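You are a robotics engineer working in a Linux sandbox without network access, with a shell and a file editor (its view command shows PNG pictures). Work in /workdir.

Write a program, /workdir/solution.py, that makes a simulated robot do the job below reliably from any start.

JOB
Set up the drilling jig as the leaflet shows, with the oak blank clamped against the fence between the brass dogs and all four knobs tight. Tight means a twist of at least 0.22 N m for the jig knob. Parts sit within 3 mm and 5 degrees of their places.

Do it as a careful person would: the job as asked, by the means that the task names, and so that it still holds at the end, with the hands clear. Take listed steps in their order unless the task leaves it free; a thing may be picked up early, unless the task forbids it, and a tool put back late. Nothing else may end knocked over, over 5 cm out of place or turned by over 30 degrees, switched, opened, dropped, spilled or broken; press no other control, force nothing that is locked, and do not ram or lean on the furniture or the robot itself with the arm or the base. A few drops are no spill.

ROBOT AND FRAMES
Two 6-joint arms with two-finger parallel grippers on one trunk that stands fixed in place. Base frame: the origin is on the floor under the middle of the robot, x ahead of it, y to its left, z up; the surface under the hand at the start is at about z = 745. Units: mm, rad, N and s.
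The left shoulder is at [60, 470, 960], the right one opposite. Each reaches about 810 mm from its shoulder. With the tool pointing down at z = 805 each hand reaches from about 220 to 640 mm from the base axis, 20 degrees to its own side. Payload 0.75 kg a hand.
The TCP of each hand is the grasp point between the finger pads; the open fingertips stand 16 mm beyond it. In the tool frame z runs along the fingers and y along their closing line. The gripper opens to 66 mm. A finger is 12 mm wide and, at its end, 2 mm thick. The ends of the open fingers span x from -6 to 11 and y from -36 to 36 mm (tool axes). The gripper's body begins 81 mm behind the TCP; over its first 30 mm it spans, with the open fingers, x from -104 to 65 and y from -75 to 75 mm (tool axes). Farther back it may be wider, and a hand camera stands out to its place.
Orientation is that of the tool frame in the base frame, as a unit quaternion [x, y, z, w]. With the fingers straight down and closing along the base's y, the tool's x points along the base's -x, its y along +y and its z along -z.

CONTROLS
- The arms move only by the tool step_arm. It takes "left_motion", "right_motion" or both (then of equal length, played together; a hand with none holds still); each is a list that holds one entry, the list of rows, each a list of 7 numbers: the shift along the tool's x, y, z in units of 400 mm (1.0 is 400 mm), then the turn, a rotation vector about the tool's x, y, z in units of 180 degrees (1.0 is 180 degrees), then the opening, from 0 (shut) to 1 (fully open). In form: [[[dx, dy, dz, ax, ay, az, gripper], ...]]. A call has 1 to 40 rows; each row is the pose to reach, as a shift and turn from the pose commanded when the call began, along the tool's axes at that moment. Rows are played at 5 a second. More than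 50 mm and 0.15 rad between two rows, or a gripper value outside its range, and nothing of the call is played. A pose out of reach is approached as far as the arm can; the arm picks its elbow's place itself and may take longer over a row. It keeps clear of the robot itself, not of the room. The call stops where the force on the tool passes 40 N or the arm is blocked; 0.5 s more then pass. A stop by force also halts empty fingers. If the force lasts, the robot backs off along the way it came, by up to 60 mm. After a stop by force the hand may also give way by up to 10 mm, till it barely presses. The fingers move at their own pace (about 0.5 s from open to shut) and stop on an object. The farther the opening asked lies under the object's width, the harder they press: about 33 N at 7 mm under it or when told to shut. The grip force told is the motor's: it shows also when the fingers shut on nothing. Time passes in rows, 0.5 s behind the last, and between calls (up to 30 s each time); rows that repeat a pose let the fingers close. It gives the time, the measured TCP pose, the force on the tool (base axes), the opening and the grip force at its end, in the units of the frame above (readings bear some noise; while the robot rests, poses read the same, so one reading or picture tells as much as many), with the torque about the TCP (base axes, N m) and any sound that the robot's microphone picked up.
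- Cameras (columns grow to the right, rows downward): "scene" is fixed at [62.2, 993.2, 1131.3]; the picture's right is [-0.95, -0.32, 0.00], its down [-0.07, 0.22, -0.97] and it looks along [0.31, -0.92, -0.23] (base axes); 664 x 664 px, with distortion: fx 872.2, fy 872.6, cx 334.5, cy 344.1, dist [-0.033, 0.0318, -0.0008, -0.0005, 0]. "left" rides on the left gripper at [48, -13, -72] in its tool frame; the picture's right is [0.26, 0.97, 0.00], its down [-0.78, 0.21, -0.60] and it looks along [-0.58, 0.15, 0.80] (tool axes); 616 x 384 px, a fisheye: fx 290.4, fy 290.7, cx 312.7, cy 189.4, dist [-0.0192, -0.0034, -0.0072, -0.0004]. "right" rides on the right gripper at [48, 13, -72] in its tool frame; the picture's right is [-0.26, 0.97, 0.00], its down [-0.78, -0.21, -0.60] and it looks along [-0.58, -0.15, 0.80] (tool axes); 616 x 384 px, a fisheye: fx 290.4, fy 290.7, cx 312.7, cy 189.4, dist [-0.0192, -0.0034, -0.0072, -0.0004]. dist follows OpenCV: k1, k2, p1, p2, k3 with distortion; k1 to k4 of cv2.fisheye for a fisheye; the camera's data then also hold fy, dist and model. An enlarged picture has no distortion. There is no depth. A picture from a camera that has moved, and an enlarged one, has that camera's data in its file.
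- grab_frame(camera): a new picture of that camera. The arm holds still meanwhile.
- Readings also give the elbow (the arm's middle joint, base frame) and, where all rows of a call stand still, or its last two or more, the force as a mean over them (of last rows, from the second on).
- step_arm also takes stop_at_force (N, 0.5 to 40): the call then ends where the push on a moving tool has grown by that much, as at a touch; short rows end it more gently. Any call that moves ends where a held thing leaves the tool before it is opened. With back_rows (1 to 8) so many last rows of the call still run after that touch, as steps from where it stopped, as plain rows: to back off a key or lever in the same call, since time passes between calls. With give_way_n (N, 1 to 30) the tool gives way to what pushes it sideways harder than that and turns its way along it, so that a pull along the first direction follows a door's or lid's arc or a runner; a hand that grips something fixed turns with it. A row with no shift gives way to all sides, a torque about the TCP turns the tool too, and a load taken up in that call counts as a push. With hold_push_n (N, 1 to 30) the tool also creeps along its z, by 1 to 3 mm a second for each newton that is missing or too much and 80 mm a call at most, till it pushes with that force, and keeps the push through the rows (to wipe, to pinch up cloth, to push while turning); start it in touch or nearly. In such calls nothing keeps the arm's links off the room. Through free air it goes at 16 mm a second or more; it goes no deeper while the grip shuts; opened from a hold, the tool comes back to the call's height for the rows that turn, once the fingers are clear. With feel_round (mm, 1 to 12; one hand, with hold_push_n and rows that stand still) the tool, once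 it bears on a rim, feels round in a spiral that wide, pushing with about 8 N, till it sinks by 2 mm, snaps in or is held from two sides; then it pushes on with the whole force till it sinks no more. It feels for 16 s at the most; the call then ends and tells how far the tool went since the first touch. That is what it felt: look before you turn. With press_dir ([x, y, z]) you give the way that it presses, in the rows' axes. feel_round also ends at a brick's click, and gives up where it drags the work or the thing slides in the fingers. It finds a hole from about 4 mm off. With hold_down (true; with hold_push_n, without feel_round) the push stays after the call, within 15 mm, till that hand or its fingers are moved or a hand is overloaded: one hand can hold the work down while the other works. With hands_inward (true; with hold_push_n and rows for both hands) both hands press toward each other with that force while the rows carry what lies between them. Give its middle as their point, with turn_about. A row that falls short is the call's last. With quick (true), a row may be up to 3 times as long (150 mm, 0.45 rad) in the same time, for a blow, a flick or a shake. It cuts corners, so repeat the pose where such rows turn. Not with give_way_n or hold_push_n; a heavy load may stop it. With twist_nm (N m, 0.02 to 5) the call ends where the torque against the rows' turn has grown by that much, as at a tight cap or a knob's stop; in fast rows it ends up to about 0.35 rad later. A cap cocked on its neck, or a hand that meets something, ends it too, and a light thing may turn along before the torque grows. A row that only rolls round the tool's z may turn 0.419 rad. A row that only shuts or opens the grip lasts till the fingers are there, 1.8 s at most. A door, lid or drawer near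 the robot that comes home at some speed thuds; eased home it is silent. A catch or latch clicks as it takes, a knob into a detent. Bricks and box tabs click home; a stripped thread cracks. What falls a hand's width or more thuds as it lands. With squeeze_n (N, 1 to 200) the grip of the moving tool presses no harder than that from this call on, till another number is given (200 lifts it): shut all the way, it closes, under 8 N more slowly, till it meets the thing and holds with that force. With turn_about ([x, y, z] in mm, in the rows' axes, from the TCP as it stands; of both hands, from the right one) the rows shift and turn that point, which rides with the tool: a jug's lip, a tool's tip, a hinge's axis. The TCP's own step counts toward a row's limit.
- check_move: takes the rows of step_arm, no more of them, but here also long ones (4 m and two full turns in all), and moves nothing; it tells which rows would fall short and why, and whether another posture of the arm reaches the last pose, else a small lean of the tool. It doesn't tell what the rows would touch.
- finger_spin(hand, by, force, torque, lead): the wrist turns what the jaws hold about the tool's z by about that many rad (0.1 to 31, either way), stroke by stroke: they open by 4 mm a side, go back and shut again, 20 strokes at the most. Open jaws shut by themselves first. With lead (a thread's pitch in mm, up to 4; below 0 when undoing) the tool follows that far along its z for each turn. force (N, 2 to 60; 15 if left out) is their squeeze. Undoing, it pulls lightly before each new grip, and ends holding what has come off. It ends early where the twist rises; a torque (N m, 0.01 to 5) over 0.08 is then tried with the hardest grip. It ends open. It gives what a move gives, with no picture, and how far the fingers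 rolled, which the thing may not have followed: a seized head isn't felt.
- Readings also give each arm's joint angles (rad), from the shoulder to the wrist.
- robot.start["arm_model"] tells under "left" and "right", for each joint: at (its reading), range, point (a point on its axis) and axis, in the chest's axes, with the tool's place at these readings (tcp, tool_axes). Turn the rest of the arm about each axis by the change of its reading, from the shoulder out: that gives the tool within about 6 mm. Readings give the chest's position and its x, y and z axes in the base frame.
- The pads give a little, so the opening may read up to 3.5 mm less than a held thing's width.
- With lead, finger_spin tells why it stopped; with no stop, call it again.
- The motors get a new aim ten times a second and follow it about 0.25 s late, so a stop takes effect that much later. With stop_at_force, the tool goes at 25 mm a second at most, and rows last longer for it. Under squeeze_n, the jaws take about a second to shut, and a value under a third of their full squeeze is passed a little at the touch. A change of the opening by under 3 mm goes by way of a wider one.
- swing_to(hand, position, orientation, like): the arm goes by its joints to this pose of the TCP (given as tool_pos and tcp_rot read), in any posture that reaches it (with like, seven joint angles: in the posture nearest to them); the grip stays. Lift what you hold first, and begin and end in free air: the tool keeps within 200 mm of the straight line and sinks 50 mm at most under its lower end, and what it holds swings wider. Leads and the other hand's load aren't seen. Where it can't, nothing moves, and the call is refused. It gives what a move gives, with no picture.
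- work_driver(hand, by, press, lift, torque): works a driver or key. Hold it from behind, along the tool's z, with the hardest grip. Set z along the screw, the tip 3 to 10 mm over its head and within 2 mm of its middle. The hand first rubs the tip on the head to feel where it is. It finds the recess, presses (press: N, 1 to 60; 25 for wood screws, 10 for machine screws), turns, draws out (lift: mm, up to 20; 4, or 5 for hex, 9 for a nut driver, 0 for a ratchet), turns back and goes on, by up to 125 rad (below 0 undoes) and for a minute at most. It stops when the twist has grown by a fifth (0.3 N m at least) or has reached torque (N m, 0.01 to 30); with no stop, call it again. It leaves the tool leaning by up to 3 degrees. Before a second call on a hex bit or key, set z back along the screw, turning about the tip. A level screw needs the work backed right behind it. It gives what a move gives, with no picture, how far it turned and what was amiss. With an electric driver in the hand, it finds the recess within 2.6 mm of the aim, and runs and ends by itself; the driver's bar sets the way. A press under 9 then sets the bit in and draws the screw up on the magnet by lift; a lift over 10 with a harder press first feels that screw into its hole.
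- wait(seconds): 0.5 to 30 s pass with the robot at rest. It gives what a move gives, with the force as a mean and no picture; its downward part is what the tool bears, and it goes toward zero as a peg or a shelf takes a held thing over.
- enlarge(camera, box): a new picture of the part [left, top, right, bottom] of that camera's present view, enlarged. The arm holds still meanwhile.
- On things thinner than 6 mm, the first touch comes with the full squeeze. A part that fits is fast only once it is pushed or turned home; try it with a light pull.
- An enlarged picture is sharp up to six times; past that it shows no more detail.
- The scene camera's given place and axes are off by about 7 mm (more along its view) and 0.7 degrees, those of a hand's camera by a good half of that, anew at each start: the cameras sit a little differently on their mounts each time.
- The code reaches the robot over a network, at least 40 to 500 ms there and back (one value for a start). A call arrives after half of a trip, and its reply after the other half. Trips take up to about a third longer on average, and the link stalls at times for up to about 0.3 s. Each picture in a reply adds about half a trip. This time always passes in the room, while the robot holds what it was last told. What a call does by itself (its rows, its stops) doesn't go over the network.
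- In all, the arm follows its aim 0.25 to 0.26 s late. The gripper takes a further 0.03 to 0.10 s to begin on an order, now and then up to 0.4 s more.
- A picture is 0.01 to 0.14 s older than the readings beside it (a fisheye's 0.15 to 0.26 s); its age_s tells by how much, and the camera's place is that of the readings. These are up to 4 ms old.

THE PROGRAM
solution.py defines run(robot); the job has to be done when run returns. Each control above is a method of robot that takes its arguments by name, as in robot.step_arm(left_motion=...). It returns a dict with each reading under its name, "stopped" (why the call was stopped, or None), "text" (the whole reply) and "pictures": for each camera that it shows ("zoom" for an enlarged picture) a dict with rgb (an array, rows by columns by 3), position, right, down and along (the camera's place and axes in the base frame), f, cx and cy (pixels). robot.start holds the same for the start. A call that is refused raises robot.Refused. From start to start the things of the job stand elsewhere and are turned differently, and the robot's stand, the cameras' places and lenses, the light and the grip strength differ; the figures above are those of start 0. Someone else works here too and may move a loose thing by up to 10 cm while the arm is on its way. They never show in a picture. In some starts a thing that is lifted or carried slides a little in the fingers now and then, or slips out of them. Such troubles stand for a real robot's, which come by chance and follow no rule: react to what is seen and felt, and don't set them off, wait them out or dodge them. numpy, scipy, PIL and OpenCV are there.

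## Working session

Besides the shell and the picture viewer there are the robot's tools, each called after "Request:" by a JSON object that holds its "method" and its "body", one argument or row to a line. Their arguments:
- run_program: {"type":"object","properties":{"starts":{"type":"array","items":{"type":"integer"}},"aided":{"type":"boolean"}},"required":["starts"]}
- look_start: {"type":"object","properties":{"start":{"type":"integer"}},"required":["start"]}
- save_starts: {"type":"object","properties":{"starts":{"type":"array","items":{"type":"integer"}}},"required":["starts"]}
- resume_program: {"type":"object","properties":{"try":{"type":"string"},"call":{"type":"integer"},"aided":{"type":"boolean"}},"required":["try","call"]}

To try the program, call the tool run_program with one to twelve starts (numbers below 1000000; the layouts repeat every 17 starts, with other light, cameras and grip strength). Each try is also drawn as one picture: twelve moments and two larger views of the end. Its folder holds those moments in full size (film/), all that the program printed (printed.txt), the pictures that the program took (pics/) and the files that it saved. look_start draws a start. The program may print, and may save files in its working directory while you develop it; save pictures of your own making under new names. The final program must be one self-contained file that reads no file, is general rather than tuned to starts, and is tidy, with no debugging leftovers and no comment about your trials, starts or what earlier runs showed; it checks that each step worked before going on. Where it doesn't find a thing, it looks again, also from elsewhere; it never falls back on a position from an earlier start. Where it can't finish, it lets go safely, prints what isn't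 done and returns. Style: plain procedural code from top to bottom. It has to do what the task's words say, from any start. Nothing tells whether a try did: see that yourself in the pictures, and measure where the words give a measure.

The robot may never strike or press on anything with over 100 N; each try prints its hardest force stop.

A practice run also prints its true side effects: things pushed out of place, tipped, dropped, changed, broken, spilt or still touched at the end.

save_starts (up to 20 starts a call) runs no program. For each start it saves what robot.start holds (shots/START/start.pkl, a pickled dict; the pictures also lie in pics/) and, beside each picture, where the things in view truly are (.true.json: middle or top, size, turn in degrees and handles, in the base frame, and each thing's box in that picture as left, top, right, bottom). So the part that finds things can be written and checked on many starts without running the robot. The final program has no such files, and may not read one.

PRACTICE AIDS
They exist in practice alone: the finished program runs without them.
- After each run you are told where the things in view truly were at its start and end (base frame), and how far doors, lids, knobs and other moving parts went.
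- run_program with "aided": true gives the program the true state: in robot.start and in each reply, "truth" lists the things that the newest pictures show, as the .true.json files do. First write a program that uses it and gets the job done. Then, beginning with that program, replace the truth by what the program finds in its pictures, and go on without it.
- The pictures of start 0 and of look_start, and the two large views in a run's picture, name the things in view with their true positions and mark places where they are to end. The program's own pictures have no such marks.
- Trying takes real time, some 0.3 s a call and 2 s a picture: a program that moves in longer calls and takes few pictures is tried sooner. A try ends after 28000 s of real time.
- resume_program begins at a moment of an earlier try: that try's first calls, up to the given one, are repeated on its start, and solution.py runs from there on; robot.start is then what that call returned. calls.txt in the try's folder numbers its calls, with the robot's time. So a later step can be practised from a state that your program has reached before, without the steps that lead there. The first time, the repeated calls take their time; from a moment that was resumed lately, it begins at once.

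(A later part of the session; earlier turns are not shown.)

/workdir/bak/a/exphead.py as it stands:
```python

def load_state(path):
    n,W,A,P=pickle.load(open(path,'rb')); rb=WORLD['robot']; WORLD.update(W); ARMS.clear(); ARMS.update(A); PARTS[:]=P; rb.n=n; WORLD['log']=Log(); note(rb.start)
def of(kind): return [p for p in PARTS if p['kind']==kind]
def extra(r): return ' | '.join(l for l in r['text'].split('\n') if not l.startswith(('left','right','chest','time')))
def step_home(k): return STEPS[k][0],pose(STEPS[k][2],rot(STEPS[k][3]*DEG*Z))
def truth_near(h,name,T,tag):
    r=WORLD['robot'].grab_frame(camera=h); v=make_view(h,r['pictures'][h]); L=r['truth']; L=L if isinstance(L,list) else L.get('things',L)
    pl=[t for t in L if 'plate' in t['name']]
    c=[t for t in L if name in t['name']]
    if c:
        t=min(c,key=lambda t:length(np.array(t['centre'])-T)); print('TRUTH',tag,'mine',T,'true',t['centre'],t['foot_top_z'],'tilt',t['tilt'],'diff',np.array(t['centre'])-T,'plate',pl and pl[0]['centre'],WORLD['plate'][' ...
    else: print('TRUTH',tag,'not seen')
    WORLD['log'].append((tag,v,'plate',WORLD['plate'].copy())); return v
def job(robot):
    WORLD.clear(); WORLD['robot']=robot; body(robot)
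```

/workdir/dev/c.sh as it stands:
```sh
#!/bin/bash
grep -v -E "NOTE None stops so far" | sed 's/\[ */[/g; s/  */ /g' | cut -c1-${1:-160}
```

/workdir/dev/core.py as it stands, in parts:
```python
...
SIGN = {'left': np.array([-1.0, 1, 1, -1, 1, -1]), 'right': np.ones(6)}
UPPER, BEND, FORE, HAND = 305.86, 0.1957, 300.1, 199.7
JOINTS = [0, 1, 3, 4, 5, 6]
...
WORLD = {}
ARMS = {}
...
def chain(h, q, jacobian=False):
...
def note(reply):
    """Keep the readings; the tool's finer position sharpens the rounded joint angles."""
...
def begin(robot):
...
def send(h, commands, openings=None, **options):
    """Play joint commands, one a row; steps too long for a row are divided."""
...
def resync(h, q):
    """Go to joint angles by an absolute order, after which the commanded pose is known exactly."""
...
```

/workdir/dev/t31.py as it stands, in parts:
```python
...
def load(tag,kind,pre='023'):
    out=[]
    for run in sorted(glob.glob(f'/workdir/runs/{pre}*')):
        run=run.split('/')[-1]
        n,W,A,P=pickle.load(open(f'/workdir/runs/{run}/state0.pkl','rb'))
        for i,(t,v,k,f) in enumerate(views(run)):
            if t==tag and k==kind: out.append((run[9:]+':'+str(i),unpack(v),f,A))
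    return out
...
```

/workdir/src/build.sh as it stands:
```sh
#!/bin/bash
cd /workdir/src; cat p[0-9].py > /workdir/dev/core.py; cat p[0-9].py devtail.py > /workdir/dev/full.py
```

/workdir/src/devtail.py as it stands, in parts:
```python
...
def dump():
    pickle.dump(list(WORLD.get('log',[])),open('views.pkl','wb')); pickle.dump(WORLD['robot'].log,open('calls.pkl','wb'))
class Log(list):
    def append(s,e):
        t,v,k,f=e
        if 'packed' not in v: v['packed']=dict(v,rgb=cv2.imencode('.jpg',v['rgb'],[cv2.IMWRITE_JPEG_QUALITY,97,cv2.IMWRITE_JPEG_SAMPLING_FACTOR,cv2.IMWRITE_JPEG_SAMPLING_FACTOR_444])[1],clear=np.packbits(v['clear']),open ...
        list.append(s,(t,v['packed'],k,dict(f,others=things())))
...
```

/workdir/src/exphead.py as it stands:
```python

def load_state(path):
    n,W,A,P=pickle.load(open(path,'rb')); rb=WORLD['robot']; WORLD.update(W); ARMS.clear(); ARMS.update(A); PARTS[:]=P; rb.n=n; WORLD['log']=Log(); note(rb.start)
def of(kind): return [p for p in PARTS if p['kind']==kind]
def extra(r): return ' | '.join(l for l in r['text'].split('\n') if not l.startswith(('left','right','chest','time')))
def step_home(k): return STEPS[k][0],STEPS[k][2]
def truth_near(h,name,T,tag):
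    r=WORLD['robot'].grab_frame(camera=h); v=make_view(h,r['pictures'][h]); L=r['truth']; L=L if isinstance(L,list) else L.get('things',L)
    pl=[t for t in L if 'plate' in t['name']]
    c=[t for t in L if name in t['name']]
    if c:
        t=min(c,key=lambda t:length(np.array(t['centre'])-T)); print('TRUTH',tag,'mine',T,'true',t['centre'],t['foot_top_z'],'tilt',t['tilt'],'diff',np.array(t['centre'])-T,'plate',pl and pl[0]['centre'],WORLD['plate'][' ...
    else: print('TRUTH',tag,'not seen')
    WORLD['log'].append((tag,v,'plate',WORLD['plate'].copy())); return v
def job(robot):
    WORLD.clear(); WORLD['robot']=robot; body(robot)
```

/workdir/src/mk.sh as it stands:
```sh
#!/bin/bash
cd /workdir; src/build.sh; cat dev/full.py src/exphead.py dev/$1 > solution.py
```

View /workdir/v/a.png

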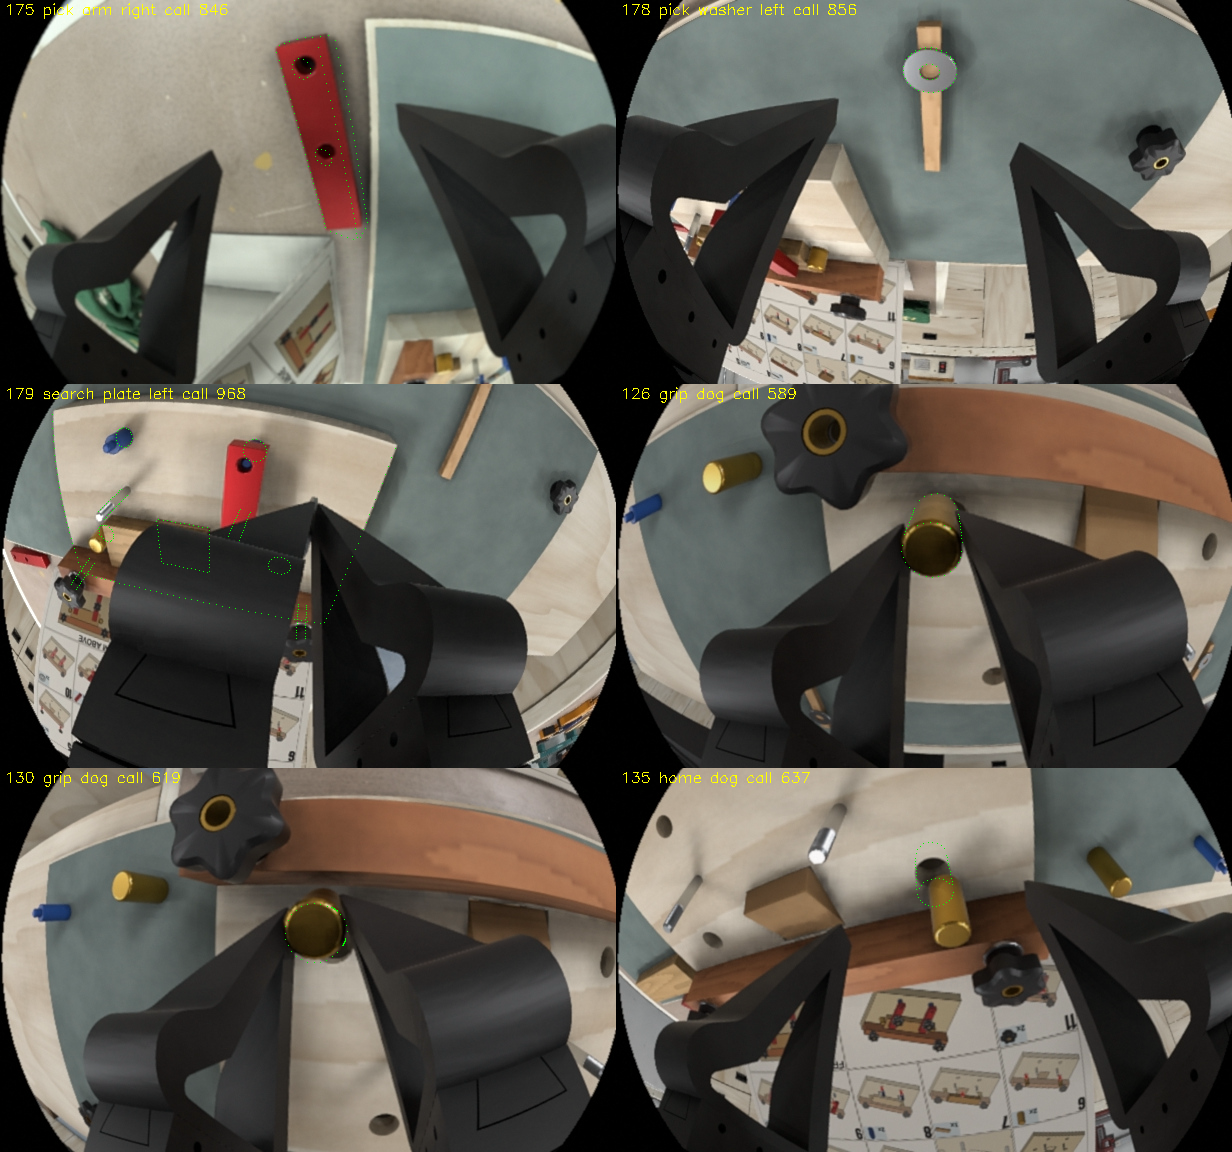

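```bash
cd /workdir/dev; cat calls.py; python - <<'E'
import re,glob,numpy as np
np.set_printoptions(suppress=True,linewidth=200,precision=1)
for run in sorted(glob.glob('/workdir/runs/024*')):
    L=open(run+'/out.txt').read().split('\n'); kind=None; M=[];P=[];S=[]; nd={}
    for l in L:
        if l.startswith('=='): kind=l.split()[1]; cur=l.split('call')[1].split()[0]
        v=[np.array(x.split(),float) for x in re.findall(r'\[([-\d. ]+)\]',l)]
        if l.startswith('  miss'): M.append(v[1])
        if l.startswith('  dab'): P.append(v[1][:2]); S.append(v[2][:2]-v[0][:2]); nd[kind,cur]=nd.get((kind,cur),0)+1
    M,P,S=map(np.array,(M,P,S))
    print(run[-2:],'pick miss rms',np.sqrt((M**2).mean(0)),'max',abs(M).max(0),'| poised rms',np.sqrt((P**2).mean(0)),'landed rms',np.sqrt((S**2).mean(0)),'mean',S.mean(0),' '.join(f'{k[0][:2]}{n}' for k,n in nd.items()))
E
```

```text
from dv import *
import sys
from scipy.spatial.transform import Rotation as Ro
np.set_printoptions(precision=1)
C=pickle.load(open(f'../runs/{sys.argv[1]}/calls.pkl','rb')); a,b=int(sys.argv[2]),int(sys.argv[3])
for i,c in enumerate(C):
    if a<=c['n']<=b and 'time_s' in c['r']:
        h='left' if 'left_motion' in c['kw'] or c['kw'].get('hand')=='left' else 'right'; r=c['r']
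        cmd=C[i+1]['before'][h] if i+1<len(C) else np.zeros(6); q=np.array(r[h+'_joint angles'])[JOINTS]*SIGN[h]
        print(c['n'],h[0],c['rows'],'%.1f'%r['time_s'],np.array(r[h+'_tool_pos']),'F',np.array(r[h+'_ft_force']),'lag',np.round((cmd-q)*1000).astype(int),'w',r[h+'_gripper_width'],r['stopped'] or '',r.get('sound',''))
17 pick miss rms [2.3 1.6 0.9] max [9.1 6.6 1.8] | poised rms [0.5 0.4] landed rms [1.2 0.7] mean [ 0.1 -0.1] in1 fe1 wa1 wa1 kn1 kn1 do2 do1 bl1 po1 po1 ar7 ar2 wa1 wa1 kn1
20 pick miss rms [3.  1.8 2.6] max [7.6 4.  5.8] | poised rms [0.9 0.3] landed rms [2.8 1.1] mean [0.6 0.4] in1 fe4 wa1 wa1 kn1 kn1 do6 do1 bl1
21 pick miss rms [0.9 1.  0.8] max [2.4 2.  1.7] | poised rms [0.4 0.4] landed rms [0.7 0.7] mean [-0.4 -0.6] in1 fe1 wa1 wa1 kn1 kn1 kn1 do1 do10 bl1 po1 po1 ar2 wa1
25 pick miss rms [1.9 1.5 1.7] max [5.2 3.8 4.7] | poised rms [1.2 0.8] landed rms [3.  1.4] mean [1.1 0.4] in1 fe4 wa1 wa1 kn1 kn1 do1 do1 bl1 po1 po2 ar6 ar2 wa1 wa1 kn1 kn11
31 pick miss rms [0.9 0.8 0.8] max [2.  1.8 1.6] | poised rms [0.5 0.5] landed rms [1.1 0.9] mean [-0.2 -0.1] in1 fe1 wa1 wa1 kn1 kn1 do1 do1 bl1 po1 po1 ar2 ar2 wa1 wa1 kn1
32 pick miss rms [1.4 1.2 1.2] max [3.3 3.1 3.7] | poised rms [0.7 0.4] landed rms [1.4 0.8] mean [ 0.5 -0. ] in1 fe2 wa1 wa1 kn1 kn1 do1 do2 bl1 po1 po1 ar2 ar2 wa1 wa1 kn3 kn1
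```

```bash
cd /workdir/dev; python calls.py 024_start25 99 124; echo; python calls.py 024_start20 69 90; grep -B1 -E "miss .*\[ *-?[4-9]\.|miss .*[ -][4-9]\.[0-9]? " ../runs/024_start*/out.txt | ./c.sh 130 | grep -v "^--" | cut -c18-
```

```text
99 r 5 179.3 [ 374.7 -223.6  785.9] F [-1.2 -0.1 -0.6] lag [ -3 -19 -13   6  -2   0] w 27.6  
100 r 4 180.8 [ 375.3 -223.4  816.4] F [ 0.3  0.4 -4.3] lag [ -3 -28 -20   2   1  11] w 27.6  
101 r 13 184.2 [ 591.1 -226.8  884.4] F [-11.2  -4.5  -2.4] lag [ -1  11 -68   1  23   1] w 27.6  
102 r 0 184.2 [ 591.1 -226.8  884.4] F [-11.2  -4.5  -2.4] lag [ -1  11 -68   1  23   1] w 27.6  
103 r 7 186.7 [ 595.7 -223.7  866.1] F [-10.8  -5.9  -0.7] lag [  7 -12 -13   6  -5   8] w 27.6  
104 r 5 188.4 [ 598.7 -221.4  874.2] F [13.1  4.8 -1.3] lag [  7 -50   1   2  -7   1] w 27.6  
105 r 4 189.9 [ 599.4 -221.9  878.4] F [13.6  4.9 -1.3] lag [  7 -38 -24  -1  10  -2] w 27.6  
106 r 3 191.2 [ 595.7 -222.8  881.7] F [-2.7 -1.7 -3.1] lag [  7 -39 -16   0   0   4] w 27.6  
107 r 7 193.4 [ 597.2 -222.5  871. ] F [ 1.5 -0.1  0.3] lag [  7 -18   0   0  -4  -7] w 27.6  
108 r 3 194.7 [ 599.2 -221.6  879.6] F [11.6  5.  -2.2] lag [  7 -51   7   4  -5  -7] w 27.6  
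109 r 6 196.7 [ 597.2 -222.1  875.5] F [12.4  5.2 -2.5] lag [  6 -35 -26   6  14  -3] w 27.6  
110 r 5 198.4 [ 597.9 -220.9  882.7] F [-7.7 -3.8 -4.3] lag [ -1 -27 -13   9  -3  -3] w 27.6  
111 r 13 201.7 [ 598.4 -220.4  868.8] F [-9.6 -2.9  0.8] lag [ -1   0 -27   2   7   1] w 27.6  
112 r 8 204.0 [ 601.2 -219.7  868.9] F [-9.7 -4.   4.1] lag [  1   1 -19   3   4   1] w 27.6  
113 r 12 207.2 [ 597.4 -219.9  868.7] F [5.8 1.9 6.7] lag [ -1  -9 -17   0   4  -3] w 27.6  
114 r 4 208.7 [ 602.7 -218.2  885.1] F [13.3  5.2 -2. ] lag [ -1 -38 -23   3   7   1] w 27.6  
115 r 0 208.7 [ 602.7 -218.2  885.1] F [13.3  5.2 -2. ] lag [ -1 -38 -23   3   7   1] w 27.6  
116 r 5 210.8 [ 596.9 -220.2  883. ] F [12.4  3.5 -1.1] lag [  6 -43 -11   2   2  -7] w 27.6  
117 r 6 212.7 [ 594.2 -220.3  874.4] F [-6.  -2.3 -1.2] lag [  6 -12 -18   3   2  -1] w 27.6  
118 r 2 213.8 [ 596.3 -218.2  880.2] F [-4.6 -1.1 -3.3] lag [  0 -28 -14   2  -3   5] w 27.6  
119 r 5 215.6 [ 598.  -219.4  886.8] F [-4.6 -2.2 -3.5] lag [  0 -29 -10   2  -7   6] w 27.6  
120 r 5 217.3 [ 598.8 -218.6  893.7] F [-8.6 -3.1 -3.2] lag [  0 -29  -8   6  -6   2] w 27.6  
121 r 18 221.7 [ 598.  -219.   868.9] F [-10.3  -4.7   0.6] lag [  0  -8 -17   2  -2   0] w 27.6  
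122 r 6 223.6 [ 601.2 -217.9  868.8] F [2.4 1.  6.1] lag [  0  -1 -19   3   4   1] w 27.6  
123 r 12 226.8 [ 597.3 -219.2  868.7] F [-1.1 -0.4  2.4] lag [  0  -5 -28   3  12   2] w 27.6  
124 r 4 228.3 [ 602.2 -217.5  880.5] F [-1.2 -0.1 -3.7] lag [  0 -54  -2   2  -7   0] w 27.6  

69 r 0 137.8 [433.5  25.3 830. ] F [0.7 1.6 2.2] lag [ -3  19 -55   5  25   0] w 66.0  
70 r 0 137.8 [433.5  25.3 830. ] F [0.7 1.6 2.2] lag [ -3  19 -55   5  25   0] w 66.0  
71 r 4 140.4 [440.8  34.  814.3] F [-3.4 -2.9  1.3] lag [ -2  -7 -18   6  -5  -4] w 66.0  
72 r 10 143.2 [441.7  34.7 794.8] F [0.7 1.7 1.4] lag [ -4  -3 -14   1   3  -4] w 66.0  
73 r 6 145.3 [441.1  32.1 796.5] F [-6.3 -6.3  0. ] lag [  0 -17 -23   3  -1   2] w 66.0  
74 r 11 148.3 [439.7  30.  783.8] F [-2.7 -3.1  0.7] lag [  0  -1 -33   1   9   1] w 66.0  
75 r 4 150.0 [440.2  30.9 782.9] F [-7.9 -8.7  0.9] lag [ -1 -12 -14  -1  -4   3] w 66.0  
76 r 4 151.6 [442.2  33.6 784.3] F [0.5 1.2 1.7] lag [ -1 -16  -1   1  -8   0] w 66.0  
77 r 5 153.7 [441.8  32.9 784.5] F [-7.6 -8.3  2.6] lag [ -1 -18   6   3 -17   0] w 48.9  
78 r 4 155.3 [441.7  32.4 807.9] F [ 1.   1.4 -3.3] lag [ -1 -41 -24   1   2  12] w 48.9  
79 r 21 160.4 [ 509.1 -162.4  844.6] F [ 6.   4.9 -1.7] lag [ -4 -39  -2  -2  -4   6] w 48.8  
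80 r 0 160.4 [ 509.1 -162.4  844.6] F [ 6.   4.9 -1.7] lag [ -4 -39  -2  -2  -4   6] w 48.8  
81 r 7 163.2 [ 504.6 -166.2  829.9] F [-3.2 -1.8  0.8] lag [ -5  -7 -15   0   2  -3] w 48.8  
82 r 4 164.8 [ 504.8 -166.3  829.6] F [ 0.7 -0.6 -0.6] lag [  0 -24  -9 -10  -6  10] w 48.8  
83 r 4 166.4 [ 504.9 -166.3  829.8] F [-1.   0.3 -1.5] lag [ -1 -23 -10  -8  -5   9] w 48.8  
84 r 4 168.0 [ 504.7 -166.6  829.9] F [-3.5 -2.6 -0.7] lag [ -1 -23 -10  -8  -9   9] w 48.8  
85 r 4 169.7 [ 505.1 -166.3  830.1] F [-0.8  0.  -0.2] lag [ -1 -23  -8  -8  -6   9] w 48.8  
86 r 9 172.3 [ 502.5 -167.4  817.6] F [-0.9 -1.   1.8] lag [ -1  -6 -11  -5   6   2] w 48.8  
87 r 4 173.9 [ 502.2 -167.7  815. ] F [0.4 1.1 2.3] lag [  0  -4 -10   0   5   2] w 48.8  
88 r 3 175.3 [ 503.9 -167.4  811. ] F [2.5 0.9 2.4] lag [ 4 -9 -8 -5  2  8] w 48.8  
89 r 4 177.0 [ 503.5 -166.9  810.6] F [ 4.1  3.  -0.7] lag [ -2 -23 -12  -3   6   3] w 53.5  
90 r 5 178.8 [ 501.5 -169.   830.4] F [ 1.3 -0.2 -2.3] lag [  4 -40 -12   4   0  -8] w 53.5  
17/out.txt-pick dog left tilt 14 [540.1 43.4 755.3] [1. -0.3 -0.9] match 0.85 seen 1.00 fill 0.94
17/out.txt: miss [-6.7 4.5 2. ] [-9.1 6.6 0.3] width 16.4
20/out.txt-pick insert right tilt 15 [437.9 27.1 755.5] [0.5 1.3 -1.9] match 1.00 seen 1.00 fill 1.00
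20/out.txt: miss [-2.8 -2.1 -4.2] [-4.3 -4. -5.8] width 48.9
20/out.txt-pick dog left tilt 7 [536.3 100.1 755.9] [0.6 0.4 -2. ] match 0.91 seen 1.00 fill 0.81
20/out.txt: miss [3.8 -3.8 4.6] [4.1 -3.5 4.9] width 18.0
20/out.txt-pick dog left tilt 21 [536.4 40. 755.5] [1.2 -0.3 -1.6] match 0.88 seen 1.00 fill 0.84
20/out.txt: miss [-5.6 -0.1 -3.2] [-7.6 -0. -4. ] width 17.5
25/out.txt: miss [-3.3 -2.4 -3.2] [-5.2 -1.7 -4.7] width 0.0
```

```bash
cd /workdir/dev; cat > t33.py <<'E'
from dv import *
import sys
np.set_printoptions(precision=1)
D=[]
for run in sorted(glob.glob('/workdir/runs/024*')):
    C=pickle.load(open(run+'/calls.pkl','rb'))
    for i in range(1,len(C)-1):
        c=C[i]
        if c['name']!='step_arm' or c['r']['stopped']: continue
        h='left' if 'left_motion' in c['kw'] else 'right'
        Q=lambda c: np.array(c['r'][h+'_joint angles'])[JOINTS]*SIGN[h]
        rows=np.array(c['kw'][h+'_motion'][0]); rest=sum(np.allclose(r[:6],rows[-1,:6]) for r in rows)-1
        D.append((int(run[-2:]),h=='right',c['n'],Q(C[i-1]),Q(c),C[i+1]['before'][h],c['before'][h],rest,c['r'][h+'_tool_pos'][2],len(rows),c['r']['time_s']-C[i-1]['r']['time_s']))
pickle.dump(D,open('D.pkl','wb'))
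for st in (17,20,25,21):
  print('start',st)
  for sg in (-1,1):
    out=[]
    for lo,hi in ((.5,.65),(.65,.8),(.8,1),(1,1.3),(1.3,1.8),(1.8,3)):
        for big in (0,1):
            L=np.array([(d[5]-d[4])[2]*1000 for d in D if d[0]==st and d[1] and lo<d[4][2]<hi and sg*(d[4]-d[3])[2]>0.004 and (sg*(d[4]-d[3])[2]>0.25)==big and d[8]>790])
            out.append('%4.0f±%2.0f(%2d)'%(np.median(L),L.std(),len(L)) if len(L) else ' '*11)
        out.append('|')
    print(sg,' '.join(out))
E
python t33.py
```

```text
start 17
-1   -8± 6( 5)    6± 0( 1) |  -11± 9(58)  -19± 7( 2) |  -16± 6(25)  -14±10( 7) |  -16± 7(61)  -20± 9( 8) |  -18± 4(17)  -16± 4( 8) |  -17± 3( 9)             |
1                         |  -22±12(29)             |   -5± 8(11)             |   -7± 7(52)  -16± 9(10) |   -3± 7(23)   -5± 2( 3) |   -3± 3( 9)   -2± 6(15) |
start 20
-1  -12±11(14)  -12±21( 3) |  -18±11(65)  -45±33( 3) |  -14± 9(33)   -8±16( 2) |  -16±10(60)  -17±12( 4) |   -9± 6(14)  -18± 5( 3) |  -15± 3( 3)  -17± 0( 1) |
1  -15±13( 2)             |  -25±12(31)             |   -7± 6(15)  -11± 0( 1) |   -5± 7(30)  -16±10( 9) |   -8± 7(13)   -4± 3( 4) |   -1± 2( 6)   -2± 6( 8) |
start 25
-1  -14±10(41)   -8±27( 5) |   -9±17(28)  -22±18(10) |  -15± 9(33)  -15±12(21) |  -13± 9(57)  -14±12( 9) |  -12± 8(37)  -16±10(20) |  -12± 6( 8)             |
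1  -16±12( 9)             |  -18±14(35)             |   -4± 8(31)  -13±10( 2) |   -9± 8(53)  -10± 8( 8) |   -3± 5(32)    0±12(13) |    1± 7(19)    0± 7(32) |
start 21
-1    5±13(17)    3±10( 6) |  -17±10(36)  -10±11(14) |   -7±11(34)   -5± 9( 5) |  -16±10(32)  -14± 1( 3) |  -10± 4( 2)  -12± 4(12) |  -13± 4( 6)             |
1    3±15(12)             |  -14±13(30)             |   -0± 9(22)             |   -2± 5(53)    5± 6( 2) |               -0± 4( 5) |   -2± 4( 6)   -2± 3(26) |
```

```bash
cd /workdir/dev; cat > t34.py <<'E'
from dv import *
import sys
np.set_printoptions(precision=1)
def data(run,hand='right'):
    C=pickle.load(open(f'/workdir/runs/{run}/calls.pkl','rb')); D=[]
    for i in range(1,len(C)-1):
        c=C[i]; h=hand
        if c['name']!='step_arm' or c['r']['stopped'] or h+'_motion' not in c['kw']: continue
        Q=lambda c: np.array(c['r'][h+'_joint angles'])[JOINTS]*SIGN[h]
        q=Q(c); T,J=chain(h,q,True); J=J.copy(); J[:3]/=1000
        tau=J.T@np.r_[c['r'][h+'_ft_force'],c['r'][h+'_torque']]
        rows=np.array(c['kw'][h+'_motion'][0]); rest=sum(np.allclose(r[:6],rows[-1,:6]) for r in rows)-1
        D.append(dict(n=c['n'],q=q,q0=Q(C[i-1]),cmd=C[i+1]['before'][h],cmd0=c['before'][h],tau=tau,rest=rest,z=T[2,3],w=c['r'][h+'_gripper_width'],J=J,T=T))
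    return D
if __name__=='__main__':
  for run in ('024_start25','024_start17'):
    D=data(run)
    for lo,hi in ((.5,.8),(1,1.4),(1.5,2.5)):
        S=[d for d in D if lo<d['q'][2]<hi]
        E=np.array([np.r_[d['cmd']-d['q'],1] for d in S]); T=np.array([d['tau'] for d in S])
        K=np.linalg.lstsq(E,T,rcond=None)[0]
        print(run,lo,len(S)); print(np.c_[K.T,(T-E@K).std(0)*10,T.std(0)*10])
E
python t34.py
```

```text
024_start25 0.5 156
[[ -69.9    8.9  -11.5   57.3  -17.9  -20.6   -0.1    5.9    8.1]
 [-131.4  -80.8 -143.   -44.5 -112.7  -39.5   -3.4   14.6   28.4]
 [-132.7   16.1 -118.9  -49.6 -156.8  -45.1   -0.8   14.8   21.4]
 [  -7.2    0.8   -1.5  -16.1   -4.9   -2.     0.     1.4    1.7]
 [ -84.3   67.5  -59.9  -28.9 -126.1  -29.5    1.     9.9   14.8]
 [   1.1    0.2   -1.2   -1.8   -1.5   -6.7   -0.     0.4    0.6]]
024_start25 1 327
[[ -43.7   -3.9    1.7   -5.     6.8    1.8   -0.     3.2    3.5]
 [  23.9  -75.9 -107.6   21.   -51.9   17.3   -2.5    9.2   14.5]
 [  13.5   15.6 -141.3   10.1 -140.7    4.8   -1.2    9.4   13.1]
 [  -8.8   -1.    -0.2  -14.1    4.1   -5.4    0.     1.1    1.3]
 [  -2.9   46.7  -66.6    0.9  -94.7   -1.6    0.2    4.8    8.4]
 [   3.6    0.6    1.    -7.2    0.9  -10.     0.     0.5    0.8]]
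024_start25 1.5 179
[[-11.6  -0.5   0.3  -2.   -4.5   6.2  -0.    2.7   2.8]
 [  9.3 -66.4 -53.1  -3.2 -25.8  -7.7  -1.5   6.6  10.1]
 [ 17.9   1.2 -95.2  14.8 -64.9   0.8  -0.9   7.1  10.5]
 [ -2.5  -0.8   3.1  -6.1  -0.3  -5.    0.    1.2   1.3]
 [  7.9  25.9 -41.2   7.2 -33.5   2.1  -0.    4.    6.1]
 [  0.   -0.3   0.4  -5.9   0.2  -6.1   0.    0.4   0.5]]
024_start17 0.5 119
[[ -62.7    1.4   -7.5   44.7   14.7   -2.4   -0.3    5.6    7.5]
 [  98.   -48.2 -107.1    4.3  -83.6  -47.9   -2.1   10.6   12.3]
 [ 106.8   35.7 -120.1   -5.2 -158.3  -42.3   -0.2   11.4   13.6]
 [ -25.8    2.     7.6  -28.7    9.1   -8.7    0.2    1.2    1.6]
 [  60.4   69.2  -72.4   -8.9 -131.1  -21.6    1.1    7.9   12. ]
 [   1.     0.6    1.5   -3.     2.2   -7.1    0.     0.4    0.5]]
024_start17 1 290
[[ -54.6    1.4   -7.8  -16.4   -9.5   -1.5   -0.1    3.2    3.9]
 [ -66.1  -70.9 -101.5   25.4   -8.4   20.    -2.6    9.3   15.5]
 [ -47.2   20.5 -145.6   44.6 -101.1    2.7   -1.     8.5   12.5]
 [ -12.4    0.5   -2.8  -20.4   -3.4   -8.2   -0.     1.2    1.5]
 [  -8.9   47.7  -72.2   21.7  -81.9   -6.6    0.3    3.9    7.9]
 [   1.5    0.3    1.3   -8.     1.6  -10.5    0.     0.5    0.8]]
024_start17 1.5 202
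[[-43.   -3.   -2.1 -28.1   0.7  -1.2  -0.1   2.4   3. ]
 [-54.9 -79.4  -3.4 -91.3  42.1 -70.7  -1.5   8.4  13.9]
 [-23.7   3.  -94.2 -55.8 -51.1 -47.   -0.9   7.4   9.6]
 [-16.2  -0.9   2.4 -20.5   0.2  -7.2   0.    1.1   1.5]
 [  3.6  34.8 -62.2  -3.7 -56.2  -2.8   0.1   2.8   5.6]
 [  1.5  -0.6   2.3  -7.5   1.3  -9.1   0.    0.4   0.7]]
```

```bash
cd /workdir/dev; cat > t35.py <<'E'
from t34 import *
D=data(sys.argv[1],sys.argv[4] if len(sys.argv)>4 else 'right'); h=sys.argv[4] if len(sys.argv)>4 else 'right'
for d in D:
    if int(sys.argv[2])<=d['n']<=int(sys.argv[3]):
        f=lambda v:' '.join('%4d'%round(1000*x) for x in v[[1,2,4]])
        print(d['n'],'rest',d['rest'],'q3 %.2f'%d['q'][2],'dcmd',f(d['cmd']-d['cmd0']),'| dq',f(d['q']-d['q0']),'| lag',f(d['cmd']-d['q']),'| tau',d['tau'][[1,2,4]])
E
python t35.py 024_start25 100 124; echo; python t35.py 024_start20 69 88; python - <<'E'
import pickle
for r in ('024_start25','024_start20'):
  for k in (0,1,2):
    n,W,A,P=pickle.load(open(f'/workdir/runs/{r}/state{k}.pkl','rb')); print(r,n,(A['right']['lag'].T*1000).round().tolist())
E
```

```text
100 rest 1 q3 1.94 dcmd  -80  -23   86 | dq  -71  -16   84 | lag  -28  -20    1 | tau [ 1.6  0.8 -0.1]
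101 rest 2 q3 0.63 dcmd  617 -1357  787 | dq  577 -1310  764 | lag   11  -68   23 | tau [2.2 3.  2.3]
103 rest 1 q3 0.63 dcmd    6   58  -73 | dq   30    3  -44 | lag  -12  -13   -5 | tau [1.5 2.7 2.4]
104 rest 1 q3 0.62 dcmd  -43    0   -2 | dq   -5  -14    0 | lag  -50    1   -7 | tau [-0.4 -2.4 -2.7]
105 rest 1 q3 0.64 dcmd   -7    0    0 | dq  -19   25  -17 | lag  -38  -24   10 | tau [-0.3 -2.5 -2.8]
106 rest 1 q3 0.64 dcmd   -8    8    7 | dq   -7    1   17 | lag  -39  -16    0 | tau [2.  1.5 0.6]
107 rest 1 q3 0.63 dcmd   45    4   -7 | dq   24  -12   -3 | lag  -18    0   -4 | tau [-0.2 -0.3 -0.2]
108 rest 1 q3 0.62 dcmd  -45    0   -1 | dq  -12   -7    0 | lag  -51    7   -5 | tau [ 0.3 -1.8 -2.5]
109 rest 1 q3 0.66 dcmd    7    0    0 | dq   -9   33  -19 | lag  -35  -26   14 | tau [ 0.4 -2.  -2.6]
110 rest 1 q3 0.63 dcmd   10  -15    5 | dq    2  -28   22 | lag  -27  -13   -3 | tau [3.1 3.  1.7]
111 rest 1 q3 0.61 dcmd   58  -28    7 | dq   31  -14   -3 | lag    0  -27    7 | tau [0.3 1.7 1.9]
112 rest 1 q3 0.59 dcmd   12  -14   -2 | dq   11  -21    0 | lag    1  -19    4 | tau [-1.5  0.8  2. ]
113 rest 0 q3 0.57 dcmd    2  -20   37 | dq   12  -22   38 | lag   -9  -17    4 | tau [-4.3 -3.1 -1.1]
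114 rest 1 q3 0.55 dcmd  -48  -23    0 | dq  -19  -18   -3 | lag  -38  -23    7 | tau [ 0.2 -2.  -2.7]
116 rest 1 q3 0.64 dcmd  -49  103  -49 | dq  -44   91  -44 | lag  -43  -11    2 | tau [-0.3 -2.2 -2.5]
117 rest 1 q3 0.65 dcmd   42    3    0 | dq   11   10    0 | lag  -12  -18    2 | tau [1.3 1.7 1.3]
118 rest 1 q3 0.63 dcmd  -15  -20    6 | dq    1  -24   11 | lag  -28  -14   -3 | tau [2.4 2.  1. ]
119 rest 1 q3 0.60 dcmd    3  -24   18 | dq    4  -28   21 | lag  -29  -10   -7 | tau [2.4 2.  1. ]
120 rest 1 q3 0.57 dcmd    3  -28   21 | dq    3  -30   21 | lag  -29   -8   -6 | tau [2.4 2.6 1.8]
121 rest 1 q3 0.55 dcmd   73  -29    7 | dq   53  -20    3 | lag   -8  -17   -2 | tau [0.7 2.  2.2]
122 rest 1 q3 0.53 dcmd   15  -20    3 | dq    8  -18   -3 | lag   -1  -19    4 | tau [-3.7 -2.3 -0.4]
123 rest 0 q3 0.53 dcmd    2  -18   36 | dq    6   -9   28 | lag   -5  -28   12 | tau [-1.3 -0.5  0.3]
124 rest 1 q3 0.49 dcmd  -51  -10  -12 | dq   -2  -36    8 | lag  -54   -2   -7 | tau [2.3 1.3 0.3]

71 rest 1 q3 0.69 dcmd   18    9  -83 | dq   43  -29  -53 | lag   -7  -18   -5 | tau [-0.1  0.7  0.9]
72 rest 1 q3 0.72 dcmd   25   29  -47 | dq   21   26  -55 | lag   -3  -14    3 | tau [-1.1 -0.9 -0.3]
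73 rest 1 q3 0.71 dcmd  -13  -20   21 | dq    2  -11   26 | lag  -17  -23   -1 | tau [1.4 2.2 1.7]
74 rest 1 q3 0.71 dcmd   38  -11    6 | dq   21   -1   -4 | lag   -1  -33    9 | tau [0.3 0.9 0.8]
75 rest 1 q3 0.69 dcmd    1   -1   -4 | dq   12  -20    9 | lag  -12  -14   -4 | tau [1.5 2.7 2.2]
76 rest 1 q3 0.66 dcmd   10  -19   10 | dq   14  -33   14 | lag  -16   -1   -8 | tau [-1.2 -0.8 -0.3]
77 rest 4 q3 0.65 dcmd    0    0    0 | dq    2   -7    9 | lag  -18    6  -17 | tau [0.2 1.9 2. ]
78 rest 1 q3 0.61 dcmd  -43  -68   88 | dq  -21  -38   69 | lag  -41  -24    2 | tau [ 1.8  0.7 -0.3]
79 rest 2 q3 1.37 dcmd -453  783 -330 | dq -454  761 -324 | lag  -39   -2   -4 | tau [ 0.2 -1.8 -1.3]
81 rest 1 q3 1.38 dcmd   52   -8    5 | dq   19    5    0 | lag   -7  -15    2 | tau [-0.   0.9  0.6]
82 rest 1 q3 1.38 dcmd  -15    5   -8 | dq    2    0    0 | lag  -24   -9   -6 | tau [0.3 0.1 0. ]
83 rest 1 q3 1.38 dcmd    1   -1    1 | dq    0    0    0 | lag  -23  -10   -5 | tau [0.9 0.7 0.2]
84 rest 1 q3 1.38 dcmd    0    0   -2 | dq    0    0    2 | lag  -23  -10   -9 | tau [0.9 1.6 0.8]
85 rest 1 q3 1.38 dcmd    0    0    0 | dq    0   -2   -2 | lag  -23   -8   -6 | tau [0.3 0.3 0.2]
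86 rest 1 q3 1.38 dcmd   41   -1    8 | dq   23    2   -4 | lag   -6  -11    6 | tau [-0.9 -0.2  0.1]
87 rest 1 q3 1.38 dcmd    5    1   -4 | dq    3    0   -3 | lag   -4  -10    5 | tau [-1.3 -0.9 -0.2]
88 rest 1 q3 1.39 dcmd    0   13  -27 | dq    5   11  -25 | lag   -9   -8    2 | tau [-1.6 -1.5 -0.5]
024_start25 61 [[-1.0, -6.0, -29.0, 0.0, 2.0, 1.0], [5.0, 8.0, 8.0, 3.0, 2.0, 6.0]]
024_start25 91 [[-3.0, -22.0, -14.0, -0.0, -0.0, -1.0], [4.0, 11.0, 9.0, 3.0, 2.0, 5.0]]
024_start25 178 [[2.0, -19.0, -14.0, 2.0, 0.0, 2.0], [5.0, 14.0, 13.0, 2.0, 2.0, 4.0]]
024_start20 67 [[-1.0, -21.0, -5.0, -0.0, 2.0, 1.0], [4.0, 8.0, 8.0, 3.0, 3.0, 4.0]]
024_start20 169 [[0.0, -25.0, -10.0, 1.0, -3.0, 2.0], [4.0, 14.0, 6.0, 2.0, 2.0, 4.0]]
024_start20 237 [[1.0, -24.0, -1.0, 0.0, 0.0, 1.0], [4.0, 16.0, 9.0, 2.0, 2.0, 4.0]]
```

```bash
cd /workdir; cat > dev/e2.py <<'E'
def body(rb):
    begin(rb); WORLD['log']=Log(); rb.limit=999; h='right'; arm=ARMS[h]
    resync(h,arm['command'])
    f=lambda v:' '.join('%4d'%round(1000*x) for x in v[[1,2,4]])
    def show(tag,r): print('%-10s'%tag,'t %.1f'%r['time_s'],'lag',f(arm['command']-arm['q']),'| q-q0',f(arm['q']-q0),'F',r[h+'_ft_force'],'M',r[h+'_torque'])
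    for fold in (0.63,1.0):
        P=0.15+0.0; q0=np.array([0.45,0,fold,0,0,0.4]); q0[1]=1.42-BEND-(fold-BEND)/2; q0[4]=np.pi-0.14-q0[1]-q0[2]
        print('fold',fold,chain(h,q0)[:3,3])
        r=send(h,[q0]*2); show('go',r)
        for k in range(3): show(' hold',send(h,[arm['command']]))
        for d in ([0,-40,0,0,0,0],[0,40,0,0,0,0],[0,-20,40,0,-20,0],[0,20,-40,0,20,0],[0,0,0,0,20,0]):
            c=arm['command']; d=np.array(d)/1000
            show(f(d),send(h,[c+d*s for s in (.33,.66,1,1)]))
            for k in range(2): show(' hold',send(h,[arm['command']]))
        show(' wait',note(rb.wait(seconds=3)))
        resync(h,arm['command']); show('resync',rb.log[-1]['r'])
E
src/mk.sh e2.py
```

```text
(no output)
```

Request:
{"method": "run_program", "body": {
  "starts": [25]
}}

```text
start 25: the program ran to its end; ended at 54 s after 43 calls; force stops 0; side effects: none; picture: runs/025_start25/film.png
truly, at the start (base frame, mm): drilling jig plate middle [520.0, -220.0, 796.0], turned -90.0 degrees; square insert middle [305.0, -79.0, 765.0], turned 12.0 degrees; cherry fence middle [370.0, -220.0, 774.0], turned -90.0 degrees; oak blank middle [585.0, -500.0, 765.0], turned -90.0 degrees; brass dog middle [585.0, -10.0, 776.0], turned -90.0 degrees; blue heel post middle [477.0, 70.0, 778.0], turned -33.0 degrees; red clamp arm middle [479.0, -448.0, 763.0], turned 12.0 degrees; brass dog middle [579.0, 68.0, 776.0], turned 58.0 degrees; blue heel post middle [630.0, 66.0, 778.0], turned 75.0 degrees; red clamp arm middle [412.0, -638.0, 759.0], turned 74.0 degrees; wide washer middle [408.0, -10.0, 765.0], turned -90.0 degrees; wide washer middle [408.0, -430.0, 765.0], turned -90.0 degrees; wide washer middle [352.0, -10.0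, 765.0], turned -90.0 degrees; wide washer middle [352.0, -430.0, 765.0], turned -90.0 degrees; jig knob middle [365.0, 60.0, 767.0], turned -90.0 degrees; jig knob middle [365.0, -500.0, 767.0], turned -90.0 degrees
truly, at the end (base frame, mm): drilling jig plate middle [520.0, -220.0, 796.0], turned -90.0 degrees; square insert middle [305.0, -79.0, 765.0], turned 12.0 degrees; cherry fence middle [370.0, -220.0, 774.0], turned -90.0 degrees; oak blank middle [585.0, -500.0, 765.0], turned -90.0 degrees; brass dog middle [585.0, -10.0, 776.0], turned -90.0 degrees; blue heel post middle [477.0, 70.0, 778.0], turned -33.0 degrees; red clamp arm middle [479.0, -448.0, 763.0], turned 12.0 degrees; brass dog middle [579.0, 68.0, 776.0], turned 58.0 degrees; blue heel post middle [630.0, 66.0, 778.0], turned 75.0 degrees; red clamp arm middle [412.0, -638.0, 759.0], turned 74.0 degrees; wide washer middle [408.0, -10.0, 765.0], turned -90.0 degrees; wide washer middle [408.0, -430.0, 765.0], turned -90.0 degrees; wide washer middle [352.0, -10.0, 765.0], turned -90.0 degrees; wide washer middle [352.0, -430.0, 765.0], turned -90.0 degrees; jig knob middle [365.0, 60.0, 767.0], turned -90.0 degrees; jig knob middle [365.0, -500.0, 767.0], turned -90.0 degrees
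resync     t 53.8 lag  -11  -18    4 | q-q0   11   18   16 F [-4.7, -2.9, -0.2] M [0.06, -0.07, 0.03]
fails [] calls 43 real 25
```

```bash
cd /workdir; cat runs/025_start25/out.txt
```

```text
fold 0.63 [ 611.7 -203.5  852.3]
go         t 3.8 lag  -13  -14   -6 | q-q0   13   14    6 F [-9.6, -4.7, -0.5] M [-0.08, 0.08, -0.06]
 hold      t 4.7 lag  -14  -13   -6 | q-q0   14   13    6 F [-9.5, -4.2, 0.1] M [-0.04, 0.04, -0.06]
 hold      t 5.7 lag  -14  -12   -6 | q-q0   14   12    6 F [-10.0, -4.4, 0.9] M [-0.02, 0.03, -0.03]
 hold      t 6.6 lag  -14  -12   -6 | q-q0   14   12    6 F [-9.0, -3.5, 1.0] M [-0.04, 0.02, -0.05]
 -40    0    0 t 8.1 lag  -45   -7   -7 | q-q0    5    7    7 F [-0.6, 0.0, -2.2] M [-0.01, -0.05, -0.07]
 hold      t 9.1 lag  -45   -5   -8 | q-q0    5    5    8 F [-0.5, 0.4, -2.7] M [-0.04, -0.09, -0.05]
 hold      t 10.0 lag  -45   -5   -8 | q-q0    5    5    8 F [-0.5, -0.5, -2.9] M [0.0, -0.04, -0.07]
  40    0    0 t 11.5 lag  -24    6  -13 | q-q0   24   -6   13 F [-10.4, -5.1, 0.0] M [-0.02, -0.12, -0.07]
 hold      t 12.4 lag  -24    6  -13 | q-q0   24   -6   13 F [-9.8, -4.4, 0.3] M [-0.02, -0.08, -0.07]
 hold      t 13.4 lag  -25    7  -14 | q-q0   25   -7   14 F [-9.3, -4.6, 0.6] M [-0.02, -0.03, -0.06]
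 -20   40  -20 t 14.9 lag  -40    7  -10 | q-q0   20   33  -10 F [9.4, 4.5, -0.4] M [-0.05, 0.03, -0.06]
 hold      t 15.8 lag  -40    6  -10 | q-q0   20   34  -10 F [9.3, 4.4, -1.1] M [-0.04, 0.06, -0.04]
 hold      t 16.8 lag  -39    5   -9 | q-q0   19   35  -11 F [9.2, 3.2, -1.2] M [-0.04, 0.06, -0.06]
  20  -40   20 t 18.3 lag  -22  -15   -3 | q-q0   22   15    3 F [-6.9, -3.1, -1.5] M [-0.01, -0.05, 0.01]
 hold      t 19.2 lag  -21  -14   -3 | q-q0   21   14    3 F [-7.1, -3.8, -0.5] M [0.04, -0.04, 0.0]
 hold      t 20.1 lag  -21  -14   -3 | q-q0   21   14    3 F [-6.3, -2.4, 0.1] M [-0.03, -0.07, -0.02]
   0    0   20 t 21.7 lag  -21  -13    0 | q-q0   21   13   20 F [-3.9, -3.3, -0.4] M [0.06, -0.05, 0.07]
 hold      t 22.6 lag  -21  -12    0 | q-q0   21   12   20 F [-4.2, -2.4, -2.0] M [0.03, -0.03, 0.06]
 hold      t 23.5 lag  -21  -12    0 | q-q0   21   12   20 F [-4.0, -2.1, -0.6] M [0.05, -0.05, 0.07]
 wait      t 27.2 lag  -21  -11    0 | q-q0   21   11   20 F [-3.8, -1.2, 0.7] M [0.04, 0.01, 0.05]
resync     t 28.2 lag  -21  -11    1 | q-q0   21   11   19 F [-2.6, -2.1, -0.3] M [0.08, -0.03, 0.06]
fold 1.0 [ 581.2 -218.2  848.2]
go         t 29.3 lag  -39   -4   -2 | q-q0   39    4    2 F [9.6, 4.4, -1.3] M [-0.05, 0.06, 0.08]
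 hold      t 30.2 lag  -38   -4   -2 | q-q0   38    4    2 F [8.7, 4.1, -1.5] M [0.03, 0.06, 0.05]
 hold      t 31.1 lag  -38   -5   -2 | q-q0   38    5    2 F [8.5, 3.3, -1.0] M [-0.01, 0.03, 0.07]
 hold      t 32.0 lag  -38   -5   -2 | q-q0   38    5    2 F [8.6, 3.1, -1.0] M [-0.03, 0.04, 0.03]
 -40    0    0 t 33.5 lag  -45   -6   -9 | q-q0    5    6    9 F [0.2, 0.2, -2.2] M [-0.02, -0.06, 0.03]
 hold      t 34.5 lag  -44   -5   -9 | q-q0    4    5    9 F [1.4, 1.1, -2.1] M [0.01, -0.03, 0.05]
 hold      t 35.4 lag  -43   -5  -10 | q-q0    3    5   10 F [0.3, 0.6, -1.9] M [0.01, -0.04, 0.03]
  40    0    0 t 36.9 lag   -8   -9    1 | q-q0    8    9   -1 F [-0.3, -0.3, 1.3] M [-0.07, 0.02, 0.05]
 hold      t 37.9 lag   -8  -10    2 | q-q0    8   10   -2 F [-1.5, -0.1, 2.0] M [-0.05, 0.08, 0.03]
 hold      t 38.8 lag   -8  -10    2 | q-q0    8   10   -2 F [0.5, 0.2, 2.8] M [-0.06, 0.03, 0.01]
 -20   40  -20 t 40.3 lag  -28   -4    1 | q-q0    8   44  -21 F [6.0, 3.0, -0.3] M [-0.08, 0.02, 0.04]
 hold      t 41.3 lag  -27   -6    2 | q-q0    7   46  -22 F [6.3, 2.1, -0.5] M [-0.08, 0.02, 0.01]
 hold      t 42.2 lag  -27   -6    2 | q-q0    7   46  -22 F [5.5, 2.7, 0.0] M [-0.03, 0.03, 0.05]
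  20  -40   20 t 43.7 lag   -8  -29    7 | q-q0    8   29   -7 F [-6.2, -3.9, -0.1] M [-0.01, -0.03, 0.04]
 hold      t 44.6 lag   -8  -29    7 | q-q0    8   29   -7 F [-6.0, -2.7, -0.5] M [0.0, -0.07, 0.01]
 hold      t 45.6 lag   -9  -28    7 | q-q0    9   28   -7 F [-5.6, -2.6, 0.7] M [-0.01, -0.05, 0.01]
   0    0   20 t 47.3 lag  -11  -19    7 | q-q0   11   19   13 F [-1.2, -1.7, 1.5] M [0.04, -0.04, 0.04]
 hold      t 48.2 lag  -11  -19    5 | q-q0   11   19   15 F [-2.8, -2.2, -0.5] M [0.02, 0.0, 0.03]
 hold      t 49.1 lag  -11  -19    5 | q-q0   11   19   15 F [-3.5, -1.4, 0.0] M [0.04, -0.03, 0.07]
 wait      t 52.9 lag  -11  -19    6 | q-q0   11   19   14 F [-2.6, -1.0, 0.0] M [0.04, -0.04, 0.02]
resync     t 53.8 lag  -11  -18    4 | q-q0   11   18   16 F [-4.7, -2.9, -0.2] M [0.06, -0.07, 0.03]
fails [] calls 43 real 25
```

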